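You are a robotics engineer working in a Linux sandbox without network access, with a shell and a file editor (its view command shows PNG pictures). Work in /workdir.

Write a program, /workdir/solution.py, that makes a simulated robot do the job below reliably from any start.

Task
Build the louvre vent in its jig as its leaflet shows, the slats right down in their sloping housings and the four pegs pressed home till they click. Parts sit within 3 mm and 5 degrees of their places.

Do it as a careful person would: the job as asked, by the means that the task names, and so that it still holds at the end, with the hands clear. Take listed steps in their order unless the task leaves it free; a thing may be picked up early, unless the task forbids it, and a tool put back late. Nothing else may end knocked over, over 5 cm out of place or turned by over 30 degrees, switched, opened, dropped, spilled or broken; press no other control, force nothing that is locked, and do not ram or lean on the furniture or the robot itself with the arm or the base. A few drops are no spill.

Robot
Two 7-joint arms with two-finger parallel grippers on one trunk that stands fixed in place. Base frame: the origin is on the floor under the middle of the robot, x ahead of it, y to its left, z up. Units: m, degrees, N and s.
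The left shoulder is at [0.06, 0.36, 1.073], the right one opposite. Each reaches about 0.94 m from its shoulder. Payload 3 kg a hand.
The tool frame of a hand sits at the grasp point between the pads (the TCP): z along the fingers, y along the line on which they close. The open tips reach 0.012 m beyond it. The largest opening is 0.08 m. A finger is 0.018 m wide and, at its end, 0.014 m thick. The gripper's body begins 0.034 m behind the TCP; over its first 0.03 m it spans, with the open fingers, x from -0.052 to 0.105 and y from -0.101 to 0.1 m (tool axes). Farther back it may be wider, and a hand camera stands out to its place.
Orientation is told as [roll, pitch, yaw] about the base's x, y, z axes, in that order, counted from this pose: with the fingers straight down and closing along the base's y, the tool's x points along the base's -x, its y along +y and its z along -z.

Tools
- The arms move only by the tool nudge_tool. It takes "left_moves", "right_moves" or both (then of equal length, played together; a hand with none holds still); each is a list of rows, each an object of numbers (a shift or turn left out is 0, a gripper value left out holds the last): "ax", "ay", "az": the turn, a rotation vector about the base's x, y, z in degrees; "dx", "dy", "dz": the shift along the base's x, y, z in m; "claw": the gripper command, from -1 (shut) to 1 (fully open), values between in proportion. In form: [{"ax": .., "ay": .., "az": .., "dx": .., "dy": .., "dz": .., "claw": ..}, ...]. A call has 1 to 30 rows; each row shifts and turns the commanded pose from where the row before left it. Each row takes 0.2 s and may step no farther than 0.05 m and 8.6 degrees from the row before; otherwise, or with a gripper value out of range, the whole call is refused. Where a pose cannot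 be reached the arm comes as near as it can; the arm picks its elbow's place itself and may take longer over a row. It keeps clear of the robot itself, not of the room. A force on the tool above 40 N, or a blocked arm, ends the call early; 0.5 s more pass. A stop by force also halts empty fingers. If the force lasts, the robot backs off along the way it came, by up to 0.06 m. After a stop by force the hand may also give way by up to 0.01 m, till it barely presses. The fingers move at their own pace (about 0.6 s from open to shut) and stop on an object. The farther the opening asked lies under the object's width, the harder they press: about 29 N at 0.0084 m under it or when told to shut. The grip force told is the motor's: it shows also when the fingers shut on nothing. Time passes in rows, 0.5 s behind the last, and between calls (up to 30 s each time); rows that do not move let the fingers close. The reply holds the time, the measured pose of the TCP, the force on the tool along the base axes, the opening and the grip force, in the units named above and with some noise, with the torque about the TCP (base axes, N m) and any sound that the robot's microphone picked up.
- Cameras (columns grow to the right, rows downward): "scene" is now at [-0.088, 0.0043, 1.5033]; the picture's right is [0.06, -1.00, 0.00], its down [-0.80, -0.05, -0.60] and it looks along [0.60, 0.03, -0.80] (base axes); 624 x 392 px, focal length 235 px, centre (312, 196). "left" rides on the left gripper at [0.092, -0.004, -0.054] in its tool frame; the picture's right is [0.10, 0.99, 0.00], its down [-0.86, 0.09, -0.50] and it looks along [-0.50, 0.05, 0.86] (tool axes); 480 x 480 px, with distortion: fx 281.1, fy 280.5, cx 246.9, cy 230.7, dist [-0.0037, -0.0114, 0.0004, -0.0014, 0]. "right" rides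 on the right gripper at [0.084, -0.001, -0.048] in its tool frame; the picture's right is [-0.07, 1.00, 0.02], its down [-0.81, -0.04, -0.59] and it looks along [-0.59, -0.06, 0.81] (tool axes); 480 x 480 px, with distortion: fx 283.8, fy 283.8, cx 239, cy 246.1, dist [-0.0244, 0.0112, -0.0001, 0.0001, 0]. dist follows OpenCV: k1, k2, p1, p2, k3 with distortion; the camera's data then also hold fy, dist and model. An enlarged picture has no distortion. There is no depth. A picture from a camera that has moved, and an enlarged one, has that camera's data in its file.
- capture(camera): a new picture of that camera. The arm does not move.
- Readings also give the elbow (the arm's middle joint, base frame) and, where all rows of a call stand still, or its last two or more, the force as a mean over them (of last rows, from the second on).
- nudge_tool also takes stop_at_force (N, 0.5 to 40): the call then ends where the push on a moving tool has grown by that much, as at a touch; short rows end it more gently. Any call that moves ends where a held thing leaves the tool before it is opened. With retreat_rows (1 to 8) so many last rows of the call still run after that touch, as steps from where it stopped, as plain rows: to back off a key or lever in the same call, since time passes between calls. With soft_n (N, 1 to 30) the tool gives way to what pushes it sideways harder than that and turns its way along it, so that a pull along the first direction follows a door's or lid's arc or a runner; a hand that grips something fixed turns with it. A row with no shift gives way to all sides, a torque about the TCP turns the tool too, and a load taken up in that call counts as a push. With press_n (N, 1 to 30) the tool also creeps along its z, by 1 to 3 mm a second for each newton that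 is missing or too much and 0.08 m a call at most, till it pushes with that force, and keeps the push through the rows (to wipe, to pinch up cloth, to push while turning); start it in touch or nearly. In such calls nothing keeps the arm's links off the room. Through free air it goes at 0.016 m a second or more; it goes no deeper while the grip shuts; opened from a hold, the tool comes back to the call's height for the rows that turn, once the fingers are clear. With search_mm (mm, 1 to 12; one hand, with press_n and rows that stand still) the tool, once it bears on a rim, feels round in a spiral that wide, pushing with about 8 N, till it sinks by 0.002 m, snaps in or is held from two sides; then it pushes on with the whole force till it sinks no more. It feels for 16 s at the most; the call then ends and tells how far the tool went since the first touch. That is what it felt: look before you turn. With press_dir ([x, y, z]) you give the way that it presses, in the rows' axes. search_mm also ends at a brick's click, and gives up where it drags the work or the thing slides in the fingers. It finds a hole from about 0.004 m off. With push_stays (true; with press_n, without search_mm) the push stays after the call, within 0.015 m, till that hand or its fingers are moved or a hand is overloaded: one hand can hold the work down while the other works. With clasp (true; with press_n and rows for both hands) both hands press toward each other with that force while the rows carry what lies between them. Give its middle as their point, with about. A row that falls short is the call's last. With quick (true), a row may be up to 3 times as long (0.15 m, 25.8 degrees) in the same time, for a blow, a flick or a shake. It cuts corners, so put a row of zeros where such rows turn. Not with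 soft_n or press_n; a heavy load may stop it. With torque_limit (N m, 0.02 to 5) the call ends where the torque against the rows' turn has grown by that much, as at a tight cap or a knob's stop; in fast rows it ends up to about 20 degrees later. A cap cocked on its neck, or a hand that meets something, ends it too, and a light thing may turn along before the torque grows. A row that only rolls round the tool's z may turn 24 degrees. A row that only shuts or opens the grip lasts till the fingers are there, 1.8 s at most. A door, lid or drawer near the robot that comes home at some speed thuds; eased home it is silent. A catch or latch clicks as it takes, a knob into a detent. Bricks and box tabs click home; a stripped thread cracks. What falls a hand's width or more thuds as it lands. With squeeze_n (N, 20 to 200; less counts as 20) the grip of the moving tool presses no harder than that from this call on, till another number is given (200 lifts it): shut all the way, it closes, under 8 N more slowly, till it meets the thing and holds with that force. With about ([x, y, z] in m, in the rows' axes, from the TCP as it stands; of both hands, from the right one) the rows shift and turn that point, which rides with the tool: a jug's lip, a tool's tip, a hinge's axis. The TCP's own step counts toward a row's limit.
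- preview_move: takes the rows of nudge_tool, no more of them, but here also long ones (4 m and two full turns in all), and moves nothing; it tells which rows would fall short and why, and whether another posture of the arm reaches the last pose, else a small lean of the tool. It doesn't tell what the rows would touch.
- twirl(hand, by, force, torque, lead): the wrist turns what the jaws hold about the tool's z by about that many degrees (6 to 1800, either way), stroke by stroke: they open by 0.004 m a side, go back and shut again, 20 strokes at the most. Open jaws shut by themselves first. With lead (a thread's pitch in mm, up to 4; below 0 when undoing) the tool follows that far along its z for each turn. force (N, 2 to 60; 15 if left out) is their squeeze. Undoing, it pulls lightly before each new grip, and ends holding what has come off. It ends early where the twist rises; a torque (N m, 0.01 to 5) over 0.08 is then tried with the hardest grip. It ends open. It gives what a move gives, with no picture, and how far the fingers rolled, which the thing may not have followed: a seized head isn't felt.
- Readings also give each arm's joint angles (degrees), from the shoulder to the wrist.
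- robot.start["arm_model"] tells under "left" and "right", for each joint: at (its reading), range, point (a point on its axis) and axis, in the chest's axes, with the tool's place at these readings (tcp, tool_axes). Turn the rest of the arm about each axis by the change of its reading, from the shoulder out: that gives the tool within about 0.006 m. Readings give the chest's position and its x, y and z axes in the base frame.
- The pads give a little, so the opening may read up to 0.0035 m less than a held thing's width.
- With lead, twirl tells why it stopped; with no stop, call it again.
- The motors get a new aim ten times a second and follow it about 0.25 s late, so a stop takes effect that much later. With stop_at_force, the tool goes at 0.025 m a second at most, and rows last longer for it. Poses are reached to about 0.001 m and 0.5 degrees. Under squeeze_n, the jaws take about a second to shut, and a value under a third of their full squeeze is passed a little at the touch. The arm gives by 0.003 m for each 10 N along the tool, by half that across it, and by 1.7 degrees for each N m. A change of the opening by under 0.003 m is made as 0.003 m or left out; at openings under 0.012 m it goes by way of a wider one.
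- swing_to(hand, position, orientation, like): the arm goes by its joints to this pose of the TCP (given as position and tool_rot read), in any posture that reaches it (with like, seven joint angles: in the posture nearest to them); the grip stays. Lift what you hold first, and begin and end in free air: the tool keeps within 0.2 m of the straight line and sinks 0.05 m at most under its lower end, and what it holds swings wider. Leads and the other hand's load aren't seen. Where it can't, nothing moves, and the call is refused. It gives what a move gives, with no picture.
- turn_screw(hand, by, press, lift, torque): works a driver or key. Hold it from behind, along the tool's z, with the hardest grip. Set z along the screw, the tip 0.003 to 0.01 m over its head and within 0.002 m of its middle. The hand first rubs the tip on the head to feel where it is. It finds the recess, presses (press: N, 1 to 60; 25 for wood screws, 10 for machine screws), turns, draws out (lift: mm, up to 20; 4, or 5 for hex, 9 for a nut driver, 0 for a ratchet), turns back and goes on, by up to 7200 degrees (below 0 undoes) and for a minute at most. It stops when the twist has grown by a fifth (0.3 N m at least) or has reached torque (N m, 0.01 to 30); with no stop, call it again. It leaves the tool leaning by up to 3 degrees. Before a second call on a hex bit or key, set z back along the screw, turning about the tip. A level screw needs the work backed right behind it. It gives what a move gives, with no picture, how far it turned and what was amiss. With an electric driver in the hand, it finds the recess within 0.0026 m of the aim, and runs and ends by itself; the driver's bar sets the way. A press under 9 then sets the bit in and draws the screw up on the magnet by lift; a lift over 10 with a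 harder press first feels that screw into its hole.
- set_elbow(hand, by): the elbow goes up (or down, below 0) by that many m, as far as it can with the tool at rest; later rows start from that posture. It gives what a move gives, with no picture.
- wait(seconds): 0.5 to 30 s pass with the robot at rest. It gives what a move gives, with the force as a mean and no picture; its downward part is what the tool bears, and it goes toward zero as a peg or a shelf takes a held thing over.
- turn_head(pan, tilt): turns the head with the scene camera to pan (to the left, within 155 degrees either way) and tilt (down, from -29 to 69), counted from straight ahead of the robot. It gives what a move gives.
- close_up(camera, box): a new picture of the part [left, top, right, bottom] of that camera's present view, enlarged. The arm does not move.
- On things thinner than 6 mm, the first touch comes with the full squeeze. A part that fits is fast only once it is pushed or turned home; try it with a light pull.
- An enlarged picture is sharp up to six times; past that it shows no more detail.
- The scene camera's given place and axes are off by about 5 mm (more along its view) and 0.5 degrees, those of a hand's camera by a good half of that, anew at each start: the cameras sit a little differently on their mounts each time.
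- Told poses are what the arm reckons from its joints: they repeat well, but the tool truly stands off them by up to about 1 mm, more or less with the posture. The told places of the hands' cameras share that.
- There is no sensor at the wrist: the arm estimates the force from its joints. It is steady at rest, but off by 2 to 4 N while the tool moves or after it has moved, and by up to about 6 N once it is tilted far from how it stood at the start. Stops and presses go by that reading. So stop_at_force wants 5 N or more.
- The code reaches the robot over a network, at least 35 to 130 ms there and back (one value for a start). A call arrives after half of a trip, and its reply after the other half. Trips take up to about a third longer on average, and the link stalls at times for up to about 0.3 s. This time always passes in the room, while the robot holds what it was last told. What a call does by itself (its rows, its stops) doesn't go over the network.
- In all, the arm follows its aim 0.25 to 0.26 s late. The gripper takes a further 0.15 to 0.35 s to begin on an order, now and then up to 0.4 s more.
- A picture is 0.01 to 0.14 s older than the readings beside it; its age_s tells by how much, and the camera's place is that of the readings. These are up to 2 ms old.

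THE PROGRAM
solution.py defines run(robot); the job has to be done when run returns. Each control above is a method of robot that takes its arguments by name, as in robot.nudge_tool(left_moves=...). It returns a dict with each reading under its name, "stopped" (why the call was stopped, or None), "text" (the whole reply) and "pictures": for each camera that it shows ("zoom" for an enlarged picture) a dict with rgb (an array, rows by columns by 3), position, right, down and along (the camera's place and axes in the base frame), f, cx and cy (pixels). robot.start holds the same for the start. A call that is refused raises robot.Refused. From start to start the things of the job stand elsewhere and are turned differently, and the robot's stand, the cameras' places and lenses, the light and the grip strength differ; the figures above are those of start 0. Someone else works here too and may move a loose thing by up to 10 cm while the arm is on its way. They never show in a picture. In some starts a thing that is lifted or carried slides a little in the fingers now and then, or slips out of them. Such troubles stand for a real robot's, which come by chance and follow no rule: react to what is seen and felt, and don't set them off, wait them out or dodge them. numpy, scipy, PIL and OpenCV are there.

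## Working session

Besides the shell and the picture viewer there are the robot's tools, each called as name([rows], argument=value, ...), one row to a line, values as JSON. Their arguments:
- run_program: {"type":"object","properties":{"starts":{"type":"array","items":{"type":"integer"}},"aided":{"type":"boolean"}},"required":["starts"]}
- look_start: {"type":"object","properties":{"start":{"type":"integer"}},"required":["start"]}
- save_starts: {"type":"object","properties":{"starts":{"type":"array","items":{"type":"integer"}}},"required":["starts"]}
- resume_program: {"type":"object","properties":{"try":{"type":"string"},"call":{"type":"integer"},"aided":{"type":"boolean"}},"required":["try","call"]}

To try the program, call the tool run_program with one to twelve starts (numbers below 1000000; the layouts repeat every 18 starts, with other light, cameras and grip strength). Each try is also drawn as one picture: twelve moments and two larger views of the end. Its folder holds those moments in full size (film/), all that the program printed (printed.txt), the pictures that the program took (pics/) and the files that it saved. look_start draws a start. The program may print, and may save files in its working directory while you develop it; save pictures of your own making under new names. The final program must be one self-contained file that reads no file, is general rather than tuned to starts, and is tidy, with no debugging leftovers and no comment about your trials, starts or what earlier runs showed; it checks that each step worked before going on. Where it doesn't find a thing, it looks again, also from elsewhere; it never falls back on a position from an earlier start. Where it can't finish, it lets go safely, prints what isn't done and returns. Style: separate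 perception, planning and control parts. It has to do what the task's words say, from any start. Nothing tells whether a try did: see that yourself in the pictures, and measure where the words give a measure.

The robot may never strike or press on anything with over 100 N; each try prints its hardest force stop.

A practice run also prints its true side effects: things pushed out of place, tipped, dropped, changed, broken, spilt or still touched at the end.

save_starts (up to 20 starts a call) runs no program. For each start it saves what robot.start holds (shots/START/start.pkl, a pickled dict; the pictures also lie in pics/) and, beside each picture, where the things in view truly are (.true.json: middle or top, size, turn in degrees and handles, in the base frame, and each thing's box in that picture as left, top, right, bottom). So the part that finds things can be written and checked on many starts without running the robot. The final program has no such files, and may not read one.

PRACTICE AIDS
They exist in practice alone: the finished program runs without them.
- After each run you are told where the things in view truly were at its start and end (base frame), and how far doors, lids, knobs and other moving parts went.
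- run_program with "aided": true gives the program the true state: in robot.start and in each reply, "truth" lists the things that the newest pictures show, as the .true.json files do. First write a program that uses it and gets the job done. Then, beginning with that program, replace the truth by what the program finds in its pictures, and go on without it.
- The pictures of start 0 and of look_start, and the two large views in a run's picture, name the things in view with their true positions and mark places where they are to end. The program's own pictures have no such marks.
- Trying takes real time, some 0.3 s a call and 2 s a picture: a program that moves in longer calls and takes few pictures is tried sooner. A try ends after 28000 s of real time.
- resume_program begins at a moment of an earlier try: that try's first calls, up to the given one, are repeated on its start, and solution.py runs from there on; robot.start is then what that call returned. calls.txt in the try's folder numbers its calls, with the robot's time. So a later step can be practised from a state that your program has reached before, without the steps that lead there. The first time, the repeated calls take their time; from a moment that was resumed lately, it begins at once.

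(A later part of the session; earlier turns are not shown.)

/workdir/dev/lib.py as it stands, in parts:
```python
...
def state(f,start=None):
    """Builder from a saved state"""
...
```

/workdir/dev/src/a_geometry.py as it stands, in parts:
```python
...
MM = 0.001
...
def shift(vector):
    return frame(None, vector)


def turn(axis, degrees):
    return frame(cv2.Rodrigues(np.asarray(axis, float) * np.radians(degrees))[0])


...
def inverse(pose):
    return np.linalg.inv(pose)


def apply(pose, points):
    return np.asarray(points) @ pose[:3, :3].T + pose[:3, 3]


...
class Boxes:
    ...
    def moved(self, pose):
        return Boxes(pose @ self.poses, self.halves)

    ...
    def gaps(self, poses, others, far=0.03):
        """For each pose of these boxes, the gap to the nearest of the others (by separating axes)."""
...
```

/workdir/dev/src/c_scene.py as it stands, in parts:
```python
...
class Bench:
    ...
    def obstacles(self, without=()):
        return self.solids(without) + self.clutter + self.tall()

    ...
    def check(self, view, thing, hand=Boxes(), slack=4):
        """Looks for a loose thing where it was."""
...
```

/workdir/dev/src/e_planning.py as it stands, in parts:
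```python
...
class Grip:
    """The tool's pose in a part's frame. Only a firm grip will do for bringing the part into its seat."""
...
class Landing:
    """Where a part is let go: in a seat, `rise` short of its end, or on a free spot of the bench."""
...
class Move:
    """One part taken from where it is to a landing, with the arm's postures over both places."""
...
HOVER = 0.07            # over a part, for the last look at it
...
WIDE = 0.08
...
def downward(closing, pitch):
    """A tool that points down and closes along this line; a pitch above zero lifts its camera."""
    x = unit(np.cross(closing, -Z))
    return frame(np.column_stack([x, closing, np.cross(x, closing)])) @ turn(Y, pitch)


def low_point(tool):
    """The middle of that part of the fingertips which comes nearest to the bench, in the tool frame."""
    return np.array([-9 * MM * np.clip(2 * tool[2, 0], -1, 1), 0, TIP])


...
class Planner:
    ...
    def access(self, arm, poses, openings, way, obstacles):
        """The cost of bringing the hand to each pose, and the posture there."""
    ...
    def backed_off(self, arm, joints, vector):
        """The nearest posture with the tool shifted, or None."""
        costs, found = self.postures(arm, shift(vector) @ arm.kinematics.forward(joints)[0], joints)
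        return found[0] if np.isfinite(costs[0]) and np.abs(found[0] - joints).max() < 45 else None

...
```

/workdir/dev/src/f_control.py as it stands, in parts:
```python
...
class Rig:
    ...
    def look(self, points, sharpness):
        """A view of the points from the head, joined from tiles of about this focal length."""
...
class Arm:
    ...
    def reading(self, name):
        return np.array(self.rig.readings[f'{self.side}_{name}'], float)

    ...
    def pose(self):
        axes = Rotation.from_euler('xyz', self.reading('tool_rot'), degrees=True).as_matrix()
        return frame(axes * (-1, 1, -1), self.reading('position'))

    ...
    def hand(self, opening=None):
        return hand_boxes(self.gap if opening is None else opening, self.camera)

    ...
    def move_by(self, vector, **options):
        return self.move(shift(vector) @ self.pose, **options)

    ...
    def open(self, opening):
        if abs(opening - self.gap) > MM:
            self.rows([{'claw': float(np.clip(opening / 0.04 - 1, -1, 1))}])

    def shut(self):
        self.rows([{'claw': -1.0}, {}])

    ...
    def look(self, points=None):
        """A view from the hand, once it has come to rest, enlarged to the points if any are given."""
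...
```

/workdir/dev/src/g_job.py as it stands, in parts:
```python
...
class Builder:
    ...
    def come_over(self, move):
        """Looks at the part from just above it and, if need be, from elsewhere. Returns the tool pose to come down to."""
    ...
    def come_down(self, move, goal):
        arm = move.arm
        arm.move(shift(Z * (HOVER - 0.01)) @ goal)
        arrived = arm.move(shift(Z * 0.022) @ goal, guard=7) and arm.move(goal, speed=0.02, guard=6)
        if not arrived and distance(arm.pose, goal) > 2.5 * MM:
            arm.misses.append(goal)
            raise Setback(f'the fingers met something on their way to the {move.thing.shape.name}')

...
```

resume_program(try="029_start7", call=644)

```text
start 7: the program ran to its end; ended at 1149 s after 77 calls; force stops 0; side effects: none; picture: runs/035_start7/film.png
truly, at the start (base frame, m): left stile middle [0.453, 0.109, 0.735], turned 168.0 degrees; lapped rail middle [0.363, -0.067, 0.735], turned -32.0 degrees; right stile middle [0.341, 0.161, 0.735], turned 177.0 degrees; lapped rail middle [0.662, -0.083, 0.735], turned 178.0 degrees; cedar slat middle [0.816, 0.061, 0.739], turned -2.0 degrees; cedar slat middle [0.818, 0.123, 0.739], turned -4.0 degrees; cedar slat middle [0.819, 0.149, 0.739], turned -2.0 degrees; cedar slat middle [0.821, 0.193, 0.739], turned -2.0 degrees; oak peg middle [0.682, -0.037, 0.721], turned -107.0 degrees; oak peg middle [0.742, -0.032, 0.721], turned 89.0 degrees; oak peg middle [0.812, -0.075, 0.721], turned -91.0 degrees; oak peg middle [0.867, 0.016, 0.721], turned -54.0 degrees; louvre vent leaflet middle [0.61, 0.323, 0.85], turned -2.0 degrees; manifold leaflet middle [0.618, 0.546, 0.85], turned 178.0 degrees; brass bathroom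 bolt middle [0.925, -0.044, 0.737], turned -14.0 degrees
truly, at the end (base frame, m): left stile middle [0.532, 0.107, 0.747], turned -2.0 degrees; lapped rail middle [0.599, 0.013, 0.747], turned -2.0 degrees; right stile middle [0.673, 0.102, 0.748], turned -2.0 degrees; lapped rail middle [0.606, 0.196, 0.747], turned 178.0 degrees; cedar slat middle [0.605, 0.155, 0.75], turned -2.0 degrees; cedar slat middle [0.602, 0.087, 0.75], turned -2.0 degrees; cedar slat middle [0.604, 0.121, 0.75], turned -2.0 degrees; cedar slat middle [0.601, 0.053, 0.75], turned -2.0 degrees; oak peg middle [0.669, 0.011, 0.757], turned -52.0 degrees; oak peg middle [0.536, 0.198, 0.757], turned -136.0 degrees; oak peg middle [0.677, 0.193, 0.757], turned -82.0 degrees; oak peg middle [0.867, 0.016, 0.721], turned -54.0 degrees; brass bathroom bolt middle [0.925, -0.044, 0.737], turned -14.0 degrees; brass thumbturn middle [0.941, 0.157, 0.736], turned -9.0 degrees; silver tubular latch middle [1.011, -0.044, 0.737], turned -4.0 degrees; brass lever middle [1.034, 0.126, 0.747], turned -2.0 degrees
top [[0.0, 0.0, 0.6], [15.0, 0.0, 2.7], [35.0, 0.0, 6.6], [50.0, 0.0, 25.8], [0.0, -12.0, 3.3], [0.0, -25.0, 6.1], [0.0, 0.0, 0.5]]
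thick [[1.3, 13.5], [3.6, 13.5], [3.7, 13.4], [5.7, 13.5], [10.4, 13.2], [14.4, 13.5], [17.6, 14.6], [23.5, 18.2]]
width [[1.6, 9.0], [3.3, 9.0], [5.7, 8.9], [7.6, 8.9], [11.9, 8.9], [17.0, 9.2], [23.0, 9.7], [28.2, 13.0]]
left 1
```

```bash
cd /workdir && cat > /tmp/x1.py <<'E'
def plan(b):
    B,P=b.bench,b.planner; peg=B.loose[0]; u=peg.shape.unit; blk=B.fixtures['block'].pose
    side=np.sign((inverse(blk)@peg.pose)[1,3]); n=-side*blk[:3,1]; back=-B.jig.pose[:3,0]
    head=apply(peg.pose,Z*11*u); obst=B.obstacles([peg]); best=[]
    for arm in b.arms:
        tools=[];par=[]
        for yaw,pitch,roll,off in itertools.product(range(-40,41,5),(12,20,24,28,32,36,40,45),(0,),(0,2,4,6,8,10)):
            t=turn(np.cross(n,Z),roll)@turn(Z,yaw)@downward(-B.jig.pose[:3,1],pitch)
            spot=head-back*.02-n*off*MM; spot[2]=B.jig.pose[2,3]+11.3*u
            tools.append(shift(spot)@t@shift(-low_point(t)));par.append((yaw,pitch,roll,off))
        tools=np.array(tools)
        for _ in range(6):
            g=arm.hand(0.).gaps(tools,peg.shape.core[[0,2,4]].moved(peg.pose)); tools[:,:3,3]+=np.outer(g-1.5*MM,back)
        c,j=P.access(arm,tools,0.,Z,obst); par=np.array(par); c=c+(par[:,1]/40)**2+np.abs(par[:,3])/4+(par[:,0]/20)**2
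        i=c.argmin(); best.append((c[i],arm,tools[i],j[i])); print(arm.side,np.isfinite(c).sum(),c[i],par[i])
    c,arm,tool,j=min(best,key=lambda x:x[0]); over=P.backed_off(arm,j,Z*HOVER)
    return Move(c,arm,peg,Grip(inverse(peg.pose)@tool,0.),Landing(peg.pose,Z),over,over),back
def test(b):
    b.bench.clutter=b.bench.clutter.moved(shift(Z*.008))
    m,back=plan(b); arm=m.arm
    goal=b.come_over(m); arm.shut(); b.come_down(m,goal); f0=arm.reading('wrist_force')
    for k in range(5):
        print(arm.move_by(back*.015,speed=.015,guard=14),(arm.pose-goal)[:3,3].round(4)*1000,arm.reading('wrist_force')-f0)
    arm.move_by(Z*HOVER); arm.open(WIDE); b.bench.check(arm.look(),m.thing)
E
dev/RS 029_start7 644 /tmp/x1.py; dev/R <<'E'
exec(open('/tmp/x1.py').read())
for f,dz in ((S('029_start7',644),.008),(S('029_start5',658),0),(S('029_start5',731),.008)):
    b=state(f);b.bench.clutter=b.bench.clutter.moved(shift(Z*dz));plan(b)
E
```

```text
2328 ../solution.py
call 644
left 13 9.787399050842915 [-20  40   0  10]
right 0 inf [-40  12   0   0]
left 37 6.337404043337513 [ 0 28  0 10]
right 68 5.77685092901403 [10 36  0 10]
left 58 4.976023868686072 [ 0 28  0 10]
right 111 4.940420508355688 [15 36  0 10]
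```

resume_program(try="029_start7", call=644, aided=true)

```text
start 7: the program ran to its end; ended at 1046 s after 20 calls; force stops 0; side effects: none; picture: runs/036_start7/film.png
truly, at the start (base frame, m): left stile middle [0.453, 0.109, 0.735], turned 168.0 degrees; lapped rail middle [0.363, -0.067, 0.735], turned -32.0 degrees; right stile middle [0.341, 0.161, 0.735], turned 177.0 degrees; lapped rail middle [0.662, -0.083, 0.735], turned 178.0 degrees; cedar slat middle [0.816, 0.061, 0.739], turned -2.0 degrees; cedar slat middle [0.818, 0.123, 0.739], turned -4.0 degrees; cedar slat middle [0.819, 0.149, 0.739], turned -2.0 degrees; cedar slat middle [0.821, 0.193, 0.739], turned -2.0 degrees; oak peg middle [0.682, -0.037, 0.721], turned -107.0 degrees; oak peg middle [0.742, -0.032, 0.721], turned 89.0 degrees; oak peg middle [0.812, -0.075, 0.721], turned -91.0 degrees; oak peg middle [0.867, 0.016, 0.721], turned -54.0 degrees; louvre vent leaflet middle [0.61, 0.323, 0.85], turned -2.0 degrees; manifold leaflet middle [0.618, 0.546, 0.85], turned 178.0 degrees; brass bathroom bolt middle [0.925, -0.044, 0.737], turned -14.0 degrees
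truly, at the end (base frame, m): left stile middle [0.532, 0.107, 0.747], turned -2.0 degrees; lapped rail middle [0.6, 0.014, 0.747], turned -2.0 degrees; right stile middle [0.673, 0.102, 0.748], turned -2.0 degrees; lapped rail middle [0.606, 0.196, 0.747], turned 178.0 degrees; cedar slat middle [0.605, 0.155, 0.75], turned -2.0 degrees; cedar slat middle [0.602, 0.087, 0.75], turned -2.0 degrees; cedar slat middle [0.604, 0.121, 0.75], turned -2.0 degrees; cedar slat middle [0.6, 0.054, 0.75], turned -2.0 degrees; oak peg middle [0.67, 0.011, 0.757], turned -52.0 degrees; oak peg middle [0.536, 0.198, 0.757], turned -136.0 degrees; oak peg middle [0.677, 0.193, 0.757], turned -81.0 degrees; oak peg middle [0.798, 0.023, 0.721], turned -68.0 degrees; brass bathroom bolt middle [0.925, -0.044, 0.737], turned -14.0 degrees; brass thumbturn middle [0.941, 0.157, 0.736], turned -9.0 degrees; silver tubular latch middle [1.011, -0.044, 0.737], turned -4.0 degrees; brass lever middle [1.034, 0.126, 0.747], turned -2.0 degrees
left 13 9.787399050842915 [-20  40   0  10]
right 0 inf [-40  12   0   0]
True [-14.8   0.5   1.2] [ 3.5 -1.3 -0.7]
True [-30.5   1.4   1. ] [ 2.8 -1.2 -1.3]
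True [-45.   2.   1.] [ 3.4 -1.3  0. ]
True [-60.2   1.7   0.7] [ 4.9 -0.1  0.2]
True [-75.3   3.1   0.1] [ 2.1 -2.8 -2. ]
left 1
```

```bash
cd /workdir && dev/TT peg .7
```

```text
#645 867 16 721 y-54 t85; #656 856 17 722 y-82 t90; #657 841 18 722 y-87 t90; #658 827 19 722 y-91 t90; #659 813 19 722 y-95 t90; #660 797 22 722 y-94 t90; #661 798 23 721 y-68 t85
```

```bash
cd /workdir && cat > /tmp/x2.py <<'E'
def plan(b,op=0.):
    B,P=b.bench,b.planner; s=[t for t in B.loose if t.shape.name=='slat'][0]; obst=B.obstacles([s]); back=-B.jig.pose[:3,1];best=[]
    print((inverse(B.jig.pose)@s.pose).round(3))
    for arm in b.arms:
        tools=[];par=[]
        for yaw,pitch,off in itertools.product(range(0,360,15),(0,12,20),(0,15,30,45)):
            t=turn(Z,yaw)@downward(-B.jig.pose[:3,1],pitch)
            tools.append(shift(s.pose[:3,3]+Z*7*MM+back*off*MM)@t@shift(-low_point(t)));par.append((yaw,pitch,off))
        tools=np.array(tools)
        c,j=P.access(arm,tools,op,Z,obst); par=np.array(par); c=c+(par[:,1]/20)**2+np.abs(par[:,2]-30)/30
        i=c.argmin(); best.append((c[i],arm,tools[i],j[i])); print(arm.side,np.isfinite(c).sum(),c[i],par[i])
    c,arm,tool,j=min(best,key=lambda x:x[0]); over=P.backed_off(arm,j,Z*HOVER)
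    return Move(c,arm,s,Grip(inverse(s.pose)@tool,0.),Landing(s.pose,Z),over,over),back
def test(b):
    m,back=plan(b); arm=m.arm;bear=-Z
    goal=b.come_over(m); arm.shut(); b.come_down(m,goal); f0=arm.reading('wrist_force')
    print(arm.move_by(bear*9*MM,speed=.004,guard=5),(arm.pose-goal)[:3,3]*1000,arm.reading('wrist_force')-f0)
    arm.move_by(bear*2*MM,speed=.004); print(arm.reading('wrist_force')-f0)
    for k in range(3):
        print(arm.move_by(back*.015,speed=.015,guard=14),(arm.pose-goal)[:3,3].round(4)*1000,arm.reading('wrist_force')-f0)
    arm.move_by(Z*HOVER); arm.open(WIDE); b.bench.check(arm.look(),m.thing)
E
ls runs/029_start12/s*; dev/RS 029_start12 278 /tmp/x2.py; dev/R <<'E'
exec(open('/tmp/x2.py').read())
plan(state(S('029_start12',278)))
E
```

```text
runs/029_start12/s045.pkl
runs/029_start12/s080.pkl
runs/029_start12/s093.pkl
runs/029_start12/s129.pkl
runs/029_start12/s170.pkl
runs/029_start12/s211.pkl
runs/029_start12/s252.pkl
runs/029_start12/s275.pkl
runs/029_start12/s278.pkl
runs/029_start12/s295.pkl
runs/029_start12/s298.pkl
runs/029_start12/s321.pkl
runs/029_start12/s339.pkl
runs/029_start12/solution.py
2325 ../solution.py
call 278
[[-0.006  0.003  1.     0.13 ]
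 [ 1.    -0.001  0.006  0.028]
 [ 0.001  1.    -0.003  0.004]
 [ 0.     0.     0.     1.   ]]
left 152 0.12594997761467705 [ 0  0 30]
right 0 inf [0 0 0]
```

resume_program(try="029_start12", call=278, aided=true)

```text
start 12: the program ran to its end; ended at 438 s after 16 calls; force stops 0; side effects: none; picture: runs/037_start12/film.png
truly, at the start (base frame, m): left stile middle [0.494, 0.265, 0.739], turned -176.0 degrees; lapped rail middle [0.363, 0.169, 0.739], turned -79.0 degrees; right stile middle [0.417, 0.238, 0.739], turned 16.0 degrees; lapped rail middle [0.599, 0.1, 0.739], turned 22.0 degrees; cedar slat middle [0.825, 0.226, 0.738], turned 0.0 degrees; cedar slat middle [0.821, 0.291, 0.743], turned 4.0 degrees; cedar slat middle [0.825, 0.336, 0.743], turned 3.0 degrees; cedar slat middle [0.823, 0.381, 0.743], turned 3.0 degrees; oak peg middle [0.882, 0.087, 0.724], turned -34.0 degrees; oak peg middle [0.736, 0.098, 0.724], turned 150.0 degrees; oak peg middle [0.862, 0.151, 0.724], turned -81.0 degrees; oak peg middle [0.896, 0.183, 0.746], turned 3.0 degrees; louvre vent leaflet middle [0.613, 0.494, 0.854], turned 4.0 degrees; manifold leaflet middle [0.588, 0.713, 0.854], turned -177.0 degrees
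truly, at the end (base frame, m): left stile middle [0.542, 0.269, 0.752], turned 3.0 degrees; lapped rail middle [0.363, 0.169, 0.739], turned -79.0 degrees; right stile middle [0.685, 0.277, 0.752], turned 3.0 degrees; lapped rail middle [0.599, 0.1, 0.739], turned 22.0 degrees; cedar slat middle [0.615, 0.255, 0.754], turned 3.0 degrees; cedar slat middle [0.611, 0.324, 0.754], turned 3.0 degrees; cedar slat middle [0.612, 0.29, 0.754], turned 3.0 degrees; cedar slat middle [0.744, 0.265, 0.723], turned -86.0 degrees; oak peg middle [0.882, 0.087, 0.724], turned -34.0 degrees; oak peg middle [0.736, 0.098, 0.724], turned 150.0 degrees; oak peg middle [0.862, 0.151, 0.724], turned -81.0 degrees; oak peg middle [0.896, 0.183, 0.746], turned 3.0 degrees; brass bathroom bolt middle [0.97, 0.163, 0.741], turned 3.0 degrees; brass thumbturn middle [0.963, 0.386, 0.739], turned -24.0 degrees; louvre vent leaflet middle [0.613, 0.494, 0.854], turned 4.0 degrees; brass lever middle [1.041, 0.333, 0.749], turned 3.0 degrees
[[-0.006  0.003  1.     0.13 ]
 [ 1.    -0.001  0.006  0.028]
 [ 0.001  1.    -0.003  0.004]
 [ 0.     0.     0.     1.   ]]
left 152 0.12594997761467705 [ 0  0 30]
right 0 inf [0 0 0]
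False [ 0.37487168 -0.29963098 -1.64289141] [-0.4 -0.4 -0.1]
[-2.  -0.1  4.3]
True [  2.6 -14.3  -1.7] [-0.3  3.4  2.9]
True [  2.8 -30.2  -1.8] [-0.1  2.1  1.8]
True [  3.2 -44.   -1.8] [-0.8  2.2  2.9]
left 7
```

```bash
cd /workdir && dev/TT slat .7
```

```text
#279 742 307 723 y-86 t90; #286 742 307 722 y-86 t90; #288 744 294 722 y-86 t90; #289 744 279 722 y-86 t90; #290 744 265 722 y-86 t90; #291 744 265 723 y-86 t90
```

```bash
cd /workdir && ls && wc -l dev/src/*.py && cat dev/src/a_geometry.py dev/src/b_shapes.py
```

```text
__pycache__
dev
mont.py
pics
runs
shots
solution.py
start0
   181 dev/src/a_geometry.py
   205 dev/src/b_shapes.py
   258 dev/src/c_perception.py
   281 dev/src/c_scene.py
    79 dev/src/d_kinematics.py
   576 dev/src/e_planning.py
   153 dev/src/f_control.py
   448 dev/src/g_job.py
  2181 total
"""Builds the louvre vent in its jig: two stiles, four slats, two rails, four pegs.

The file has five parts: geometry (shapes of the things), perception (finding them in pictures),
planning (grips, postures and free paths), control (moving the arms) and the job itself.
Poses are 4 x 4 matrices in the base frame, in m; shapes are drawn in mm and scaled to the kit at hand.
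"""
import itertools
from collections import Counter
from contextlib import suppress
from dataclasses import dataclass
from functools import cached_property

import cv2
import numpy as np
from scipy.ndimage import binary_opening
from scipy.spatial.transform import Rotation

# ======================================================================================================
# Geometry
# ======================================================================================================

MM = 0.001
X, Y, Z = np.eye(3)


def frame(rotation=None, origin=(0, 0, 0)):
    pose = np.eye(4)
    if rotation is not None:
        pose[:3, :3] = rotation
    pose[:3, 3] = origin
    return pose


def shift(vector):
    return frame(None, vector)


def turn(axis, degrees):
    return frame(cv2.Rodrigues(np.asarray(axis, float) * np.radians(degrees))[0])


def twist(values):
    """The pose for three shifts and a rotation vector."""
    return frame(cv2.Rodrigues(np.array(values[3:6], float))[0], values[:3])


def planar(values):
    """Poses for rows of x, y and a turn about z in radians."""
    poses = np.tile(np.eye(4), (len(values), 1, 1))
    poses[:, :3, :3], poses[:, :2, 3] = about_z(values[:, 2]), values[:, :2]
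    return poses


def shifted(pose, vectors):
    poses = np.tile(pose, (len(vectors), 1, 1))
    poses[:, :3, 3] += vectors
    return poses


def spin(angles, first, second):
    """Rotation matrices that turn axis `first` toward axis `second`."""
    matrices = np.zeros(np.shape(angles) + (3, 3))
    matrices[..., 3 - first - second, 3 - first - second] = 1
    matrices[..., first, first] = matrices[..., second, second] = np.cos(angles)
    matrices[..., second, first] = np.sin(angles)
    matrices[..., first, second] = -np.sin(angles)
    return matrices


def about_z(angles):
    return spin(angles, 0, 1)


def about_y(angles):
    return spin(angles, 2, 0)


def inverse(pose):
    return np.linalg.inv(pose)


def apply(pose, points):
    return np.asarray(points) @ pose[:3, :3].T + pose[:3, 3]


def unit(vectors):
    return vectors / (np.linalg.norm(vectors, axis=-1, keepdims=True) + 1e-12)


def dot(a, b):
    return (a * b).sum(-1)


def rotation_between(a, b):
    """The rotation vector, in base axes, that turns pose a like pose b."""
    return Rotation.from_matrix(b[:3, :3] @ a[:3, :3].T).as_rotvec()


def distance(a, b):
    return float(np.linalg.norm(a[:3, 3] - b[:3, 3]))


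def angle(a, b):
    return float(np.degrees(np.linalg.norm(rotation_between(a, b))))


def heading(vector):
    return float(np.degrees(np.arctan2(vector[1], vector[0])))


class Boxes:
    """A set of oriented boxes."""

    def __init__(self, poses=(), halves=()):
        self.poses = np.reshape(poses, (-1, 4, 4))
        self.halves = np.reshape(halves, (-1, 3))

    @classmethod
    def spanning(cls, *corner_pairs, scale=1.0):
        pairs = np.array(corner_pairs, float) * scale
        return cls([shift(middle) for middle in pairs.mean(1)], np.abs(pairs[:, 1] - pairs[:, 0]) / 2)

    def __add__(self, other):
        return Boxes(np.concatenate([self.poses, other.poses]), np.concatenate([self.halves, other.halves]))

    def moved(self, pose):
        return Boxes(pose @ self.poses, self.halves)

    def __getitem__(self, chosen):
        return Boxes(self.poses[chosen], self.halves[chosen])

    def near(self, point, reach):
        local = ((point - self.poses[:, :3, 3])[:, :, None] * self.poses[:, :3, :3]).sum(1)
        return self[np.linalg.norm(np.maximum(np.abs(local) - self.halves, 0), axis=1) < reach]

    def grown(self, margin):
        return Boxes(self.poses, self.halves + margin)

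    def corners(self):
        local = self.halves[:, None] * np.array(list(itertools.product((-1, 1), repeat=3)))
        return local @ self.poses[:, :3, :3].transpose(0, 2, 1) + self.poses[:, None, :3, 3]

    def distance_to(self, points):
        """Signed distance from each point to the nearest box."""
        flat = np.reshape(points, (-1, 3))
        over = np.abs((flat[None] - self.poses[:, None, :3, 3]) @ self.poses[:, :3, :3]) - self.halves[:, None]
        signed = np.linalg.norm(np.maximum(over, 0), axis=2) + np.minimum(over.max(2), 0)
        return signed.min(0, initial=1.0).reshape(np.shape(points)[:-1])

    def hide(self, points, eye):
        """Which of the points lie behind a box, seen from the eye."""
        start = (points[None] - self.poses[:, None, :3, 3]) @ self.poses[:, :3, :3]
        ray = (eye - points)[None] @ self.poses[:, :3, :3] + 1e-12
        low, high = (-self.halves[:, None] - start) / ray, (self.halves[:, None] - start) / ray
        enter, leave = np.minimum(low, high).max(2), np.maximum(low, high).min(2)
        return ((enter < leave) & (leave > 0) & (enter < 1)).any(0)

    def gaps(self, poses, others, far=0.03):
        """For each pose of these boxes, the gap to the nearest of the others (by separating axes)."""
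        placed = np.reshape(poses, (-1, 1, 4, 4)) @ self.poses
        result = np.full(len(placed), far)
        centres = placed[..., :3, 3].reshape(-1, 3)
        radii = np.tile(np.linalg.norm(self.halves, axis=1), len(placed))
        for other, half in zip(others.poses, others.halves):
            local = (centres - other[:3, 3]) @ other[:3, :3]
            near = np.flatnonzero(np.linalg.norm(np.maximum(np.abs(local) - half, 0), axis=1) < radii + far)
            if not len(near):
                continue
            which, box = np.divmod(near, len(self.poses))
            own = placed[which, box, :3, :3].transpose(0, 2, 1) @ other[:3, :3]
            offset, size = local[near], self.halves[box]
            gap = np.maximum((np.abs(offset) - half - (np.abs(own) * size[..., None]).sum(1)).max(1),
                             (np.abs(dot(own, offset[:, None])) - size - np.abs(own) @ half).max(1))
            close = gap < far
            axes = np.cross(own[close][:, :, None], np.eye(3)).reshape(-1, 9, 3)
            axes = unit(axes + 1e-9)
            reach = dot(np.abs(axes @ own[close].transpose(0, 2, 1)), size[close][:, None]) + np.abs(axes) @ half
            across = (np.abs(dot(axes, offset[close][:, None])) - reach).max(1)
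            np.minimum.at(result, which[close], np.maximum(gap[close], across))
        return result

RIDGE, NOOK, CURVE = (1, 2), (2, 2), (1, 1)    # an edge shows when so many of its two faces do, from .. to
SLOPE = 40.0                                   # of the housings, in degrees from upright
HOUSING_PITCH = 33.0
STILE_X, RAIL_Y, BOARD = 69.0, 89.0, 12.0      # the seats in the jig, and the thickness of its board
RACK = 5.0                                     # how high the slats stand in their rack
BLOCK_HOLES = (-60, -20, 20, 60)
TIP = 0.012                                    # from the TCP to the fingertips
FRONT = -0.237                                 # the bench's front edge; the bench is given in the jig's frame
BENCH = Boxes.spanning(((-0.32, FRONT, -0.7), (0.9, 0.34, 0)))
BENCH_BACK = Boxes.spanning(((-0.32, 0.32, 0), (0.9, 0.36, 0.29)), ((-0.305, 0.305, 0), (-0.253, 0.345, 1.1)),
                            ((0.39, 0.11, 0), (0.9, 0.33, 0.29)))                      # board, post, next leaflet
TRUNK = Boxes.spanning(((-0.3, -0.5, 0.6), (0.18, 0.5, 0.745)), ((-0.3, -0.12, 0.7), (-0.02, 0.12, 1.62)))


class Shape:
    """One kind of thing: points on its edges, boxes that fill it, and the ways it rests on the bench."""

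    def __init__(self, name, scale, solid, period=180):
        self.name, self.unit, self.period = name, scale * MM, period
        self.solid = Boxes.spanning(*solid, scale=self.unit)
        self.core = self.solid.grown(-0.5 * MM)
        self.half = np.ptp(self.solid.corners().reshape(-1, 3), axis=0) / 2
        self.points, self.directions = np.zeros((2, 0, 3))
        self.normals, self.kinds = np.zeros((0, 2, 3)), np.zeros((0, 2))
        self.rests = [shift(-Z * self.solid.corners()[..., 2].min())]
        self.odd_rests = []

    def add(self, points, direction, normals, kind=RIDGE):
        count = len(points)
        self.points = np.vstack([self.points, np.multiply(points, self.unit)])
        self.directions = np.vstack([self.directions, np.tile(unit(direction), (count, 1))])
        self.normals = np.vstack([self.normals, np.tile(normals, (count, 1, 1))])
        self.kinds = np.vstack([self.kinds, np.tile(kind, (count, 1))])

    def line(self, start, end, normals, kind=RIDGE, least=1):
        span = np.subtract(end, start)
        count = max(int(np.linalg.norm(span) ** 0.62), least)
        self.add(start + np.outer((np.arange(count) + 0.7) / (count + 0.4), span), span, normals, kind)

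    def hole(self, centre, radius, normal=Z):
        for degrees in range(0, 360, 36):
            outward, along = turn(Z, degrees)[:3, :2].T
            self.add([centre + radius * outward], along, (normal, normal))

    def prism(self, outline, across, half_length, least=1):
        """Edges of an outline, given anticlockwise as (across, up), drawn out to both sides."""
        corners = np.array([across * a + Z * up for a, up in outline])
        axis = np.cross(across, Z)
        sides = np.roll(corners, -1, 0) - corners
        normals = unit(np.cross(sides, axis))
        for i, corner in enumerate(corners):
            kind = RIDGE if sides[i] @ normals[i - 1] < 0 else NOOK
            self.line(corner - axis * half_length, corner + axis * half_length, (normals[i - 1], normals[i]), kind)
            for end in (axis, -axis):
                start = corner + end * half_length
                self.line(start, start + sides[i], (normals[i], end), RIDGE, least)

    def lathe(self, outline, facets=20):
        """The silhouette of an outline, given upward as (radius, height), turned about z."""
        corners = np.array([X * radius + Z * up for radius, up in outline])
        normals = np.vstack([-Z, unit(np.cross(np.diff(corners, axis=0), -Y)), Z])
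        for degrees in np.arange(facets) * 360 / facets:
            before, here, after = (turn(Z, degrees + k * 180 / facets) for k in (-1, 0, 1))
            for i, corner in enumerate(apply(here, corners)):
                if np.cross(normals[i], normals[i + 1]) @ Y < -0.5:
                    self.add([corner], here[:3, 1], apply(here, normals[i:i + 2]), CURVE)
                if i and abs(normals[i, 2]) < 0.5:
                    self.line(apply(here, corners[i - 1]), corner,
                              (apply(before, normals[i]), apply(after, normals[i])), CURVE, 4)

    def cut(self, boxes):
        """Drops the edge points that lie inside the boxes."""
        keep = boxes.distance_to(self.points) > 0
        for name in ('points', 'directions', 'normals', 'kinds'):
            setattr(self, name, getattr(self, name)[keep])

    def may_tip(self, axis, angles=(90, -90, 180)):
        for degrees in angles:
            tipped = turn(axis, degrees)
            self.odd_rests.append(shift(Z * (np.abs(tipped[2, :3]) @ self.half)) @ tipped)

    def facing(self, eyes, chosen=slice(None)):
        """For eyes given in the shape's frame: which of the chosen edge points can show."""
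        points, normals, kinds = self.points[chosen], self.normals[chosen], self.kinds[chosen]
        grazing = 0.08 * (kinds[:, 1] - 1) * np.linalg.norm(eyes, axis=-1, keepdims=True)
        faces = sum((eyes @ normals[:, i].T - dot(points, normals[:, i]) > grazing).astype(np.int8) for i in (0, 1))
        return (faces >= kinds[:, 0]) & (faces <= kinds[:, 1])


def jig_shape(scale):
    """The jig, with its origin on the bench; its y points to the leaflet."""
    fences = [(side * across, *size) for side in (1, -1) for across, *size in
              ((X, 80.5, 94.5, 60, 10), (X, 43.5, 57.5, 60, 5), (Y, 100.5, 112.5, 80, 10))]
    solid = [((-95.8, -113.8, 0), (95.8, 113.8, BOARD))]
    for across, near, far, half, height in fences:
        along = np.cross(across, Z) * half
        solid += [(across * (near + inset) - along, across * (far - inset) + along + Z * (BOARD + height - drop))
                  for inset, drop in ((0, 3), (2, 0))]
    shape = Shape('jig', scale, solid)
    shape.prism([(-95.8, 0), (95.8, 0), (95.8, BOARD), (-95.8, BOARD)], X, 113.8)
    for across, near, far, half, height in fences:
        top = BOARD + height
        shape.prism([(near, BOARD), (far, BOARD), (far, top - 3), (far - 2, top), (near + 2, top), (near, top - 3)],
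                    across, half)
    for y in (-45, 45):
        shape.hole(Y * y + Z * BOARD, 3.3)
    return shape


def stile_shape(name, scale, inward):
    """A stile along y, with its housings open toward x = inward."""
    shape = Shape(name, scale, [((-11, -100, -20), (11, 100, 0)), ((-11, -77.5, -20), (11, 77.5, 20))], 360)
    shape.prism([(-100, -20), (100, -20), (100, 0), (77.5, 0), (77.5, 20), (-77.5, 20), (-77.5, 0), (-100, 0)], Y, 11)
    across, up = turn(X, SLOPE)[:3, 1:3].T
    face, half_mouth = X * inward, Y * 4.5 / across[1]
    for k in range(4):
        mouth = face * 11 + Y * (k * HOUSING_PITCH - 63.8) + Z * 20
        floor = mouth - up * 40.75
        shape.cut(Boxes.spanning((mouth - half_mouth - X - Z, mouth + half_mouth + X + Z), scale=shape.unit))
        shape.line(mouth - face * 12 - half_mouth, mouth - face * 12 + half_mouth, (Z, Z))
        shape.line(floor - across * 4.5, floor + across * 4.5, (face, face))
        for side in (1, -1):
            lip = mouth + side * half_mouth
            shape.line(lip, lip - face * 12, (Z, Z))
            shape.line(lip, floor + side * across * 4.5, (face, face))
    for end in (1, -1):
        shape.hole(Y * end * RAIL_Y, 4.25)
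        shape.hole(Y * end * RAIL_Y - Z * 20, 4.25, -Z)
    shape.may_tip(Y)
    return shape


def rail_shape(scale):
    shape = Shape('rail', scale, [((-80, -11, 0), (80, 11, 20)), ((-57.5, -11, -20), (57.5, 11, 20))])
    shape.prism([(-57.5, -20), (57.5, -20), (57.5, 0), (80, 0), (80, 20), (-80, 20), (-80, 0), (-57.5, 0)], X, 11)
    for end in (1, -1):
        shape.hole(X * end * STILE_X + Z * 20, 4.3)
        shape.hole(X * end * STILE_X, 4.3, -Z)
    shape.may_tip(X)
    return shape


def slat_shape(scale):
    shape = Shape('slat', scale, [((-69, -4, -18.5), (69, 4, 18.5))])
    shape.prism([(-3.92, -18.4), (3.92, -18.4), (3.92, 18.4), (-3.92, 18.4)], Y, 68.9, least=7)
    shape.rests.insert(0, shift(Z * RACK * shape.unit) @ shape.rests[0])
    shape.may_tip(X, (90,))
    return shape


def peg_shape(scale):
    """A peg along z, head up."""
    shape = Shape('peg', scale, [((-7, -7, 11), (7, 7, 25)), ((-4, -4, -25), (4, 4, 11))], 360)
    shape.lathe([(2.4, -25), (4, -20), (4, 11), (7, 11), (7, 23), (5.5, 25)])
    core = Boxes.spanning(((-4.8, -4.8, 11.3), (4.8, 4.8, 23)), ((-2.7, -2.7, -20), (2.7, 2.7, 12)), scale=shape.unit)
    shape.core = core + core.moved(turn(Z, 30)) + core.moved(turn(Z, 60))
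    shape.rests = [shift(Z * 5.9 * shape.unit) @ turn(Y, 84.5)]
    shape.may_tip(X, (180,))
    return shape


def block_shape(scale):
    """The block with four holes that pegs can stand in."""
    shape = Shape('block', scale, [((-75, -13, -19), (75, 13, 19))])
    shape.prism([(-13, -19), (13, -19), (13, 19), (-13, 19)], Y, 75)
    for x in BLOCK_HOLES:
        shape.hole(X * x + Z * 19, 4.6)
    return shape


def leaflet_shape(half_length):
    """The leaflet leaning on its stand, with its origin in the middle of its foot."""
    shape = Shape('leaflet', 1.0, [((-half_length, 0, 0), (half_length, 20, 320))])
    lean = turn(X, -30)
    shape.solid, shape.core = shape.solid.grown(2.5 * MM).moved(lean), shape.core.moved(lean)
    face = (-lean[:3, 1], -lean[:3, 1])
    for end in (X, -X):
        shape.line(end * 110, end * half_length, face)
        shape.line(end * half_length, end * half_length + lean[:3, 2] * 200, face)
    return shape


def joined_shape(members):
    """One shape from pairs of a shape and its pose."""
    whole = Shape('assembly', 1.0, [(-Z, Z)])
    whole.core = sum((shape.core.moved(pose) for shape, pose in members), Boxes())
    whole.points = np.vstack([apply(pose, shape.points) for shape, pose in members])
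    whole.directions = np.vstack([shape.directions @ pose[:3, :3].T for shape, pose in members])
    whole.normals = np.vstack([shape.normals @ pose[:3, :3].T for shape, pose in members])
    whole.kinds = np.vstack([shape.kinds for shape, _ in members])
    return whole


def hand_boxes(opening, camera):
    """The gripper with its camera, in the tool frame."""
    half = opening / MM / 2
    spans = [((-48, -48, -170), (48, 48, -100)), ((30, -18, -110), (105, 18, -62)), ((-52, -30, -100), (0, 30, -45)),
             ((-32, -60, -100), (32, 60, -60)), ((-22, -101, -100), (22, 101, -41)), ((-20, -92, -41), (20, 92, -34))]
    for side in (1, -1):
        spans += [((-width, side * half, back), (width, side * (half + thickness), front))
                  for width, thickness, back, front in ((9, 14.5, -6, TIP / MM), (9, 19, -12, -6), (10, 23.5, -24, -12),
                                                        (11, 27, -36, -24))]
    return Boxes.spanning(*spans, scale=MM) + Boxes.spanning(((-22, -22, -30), (22, 22, 4)), scale=MM).moved(camera)
```

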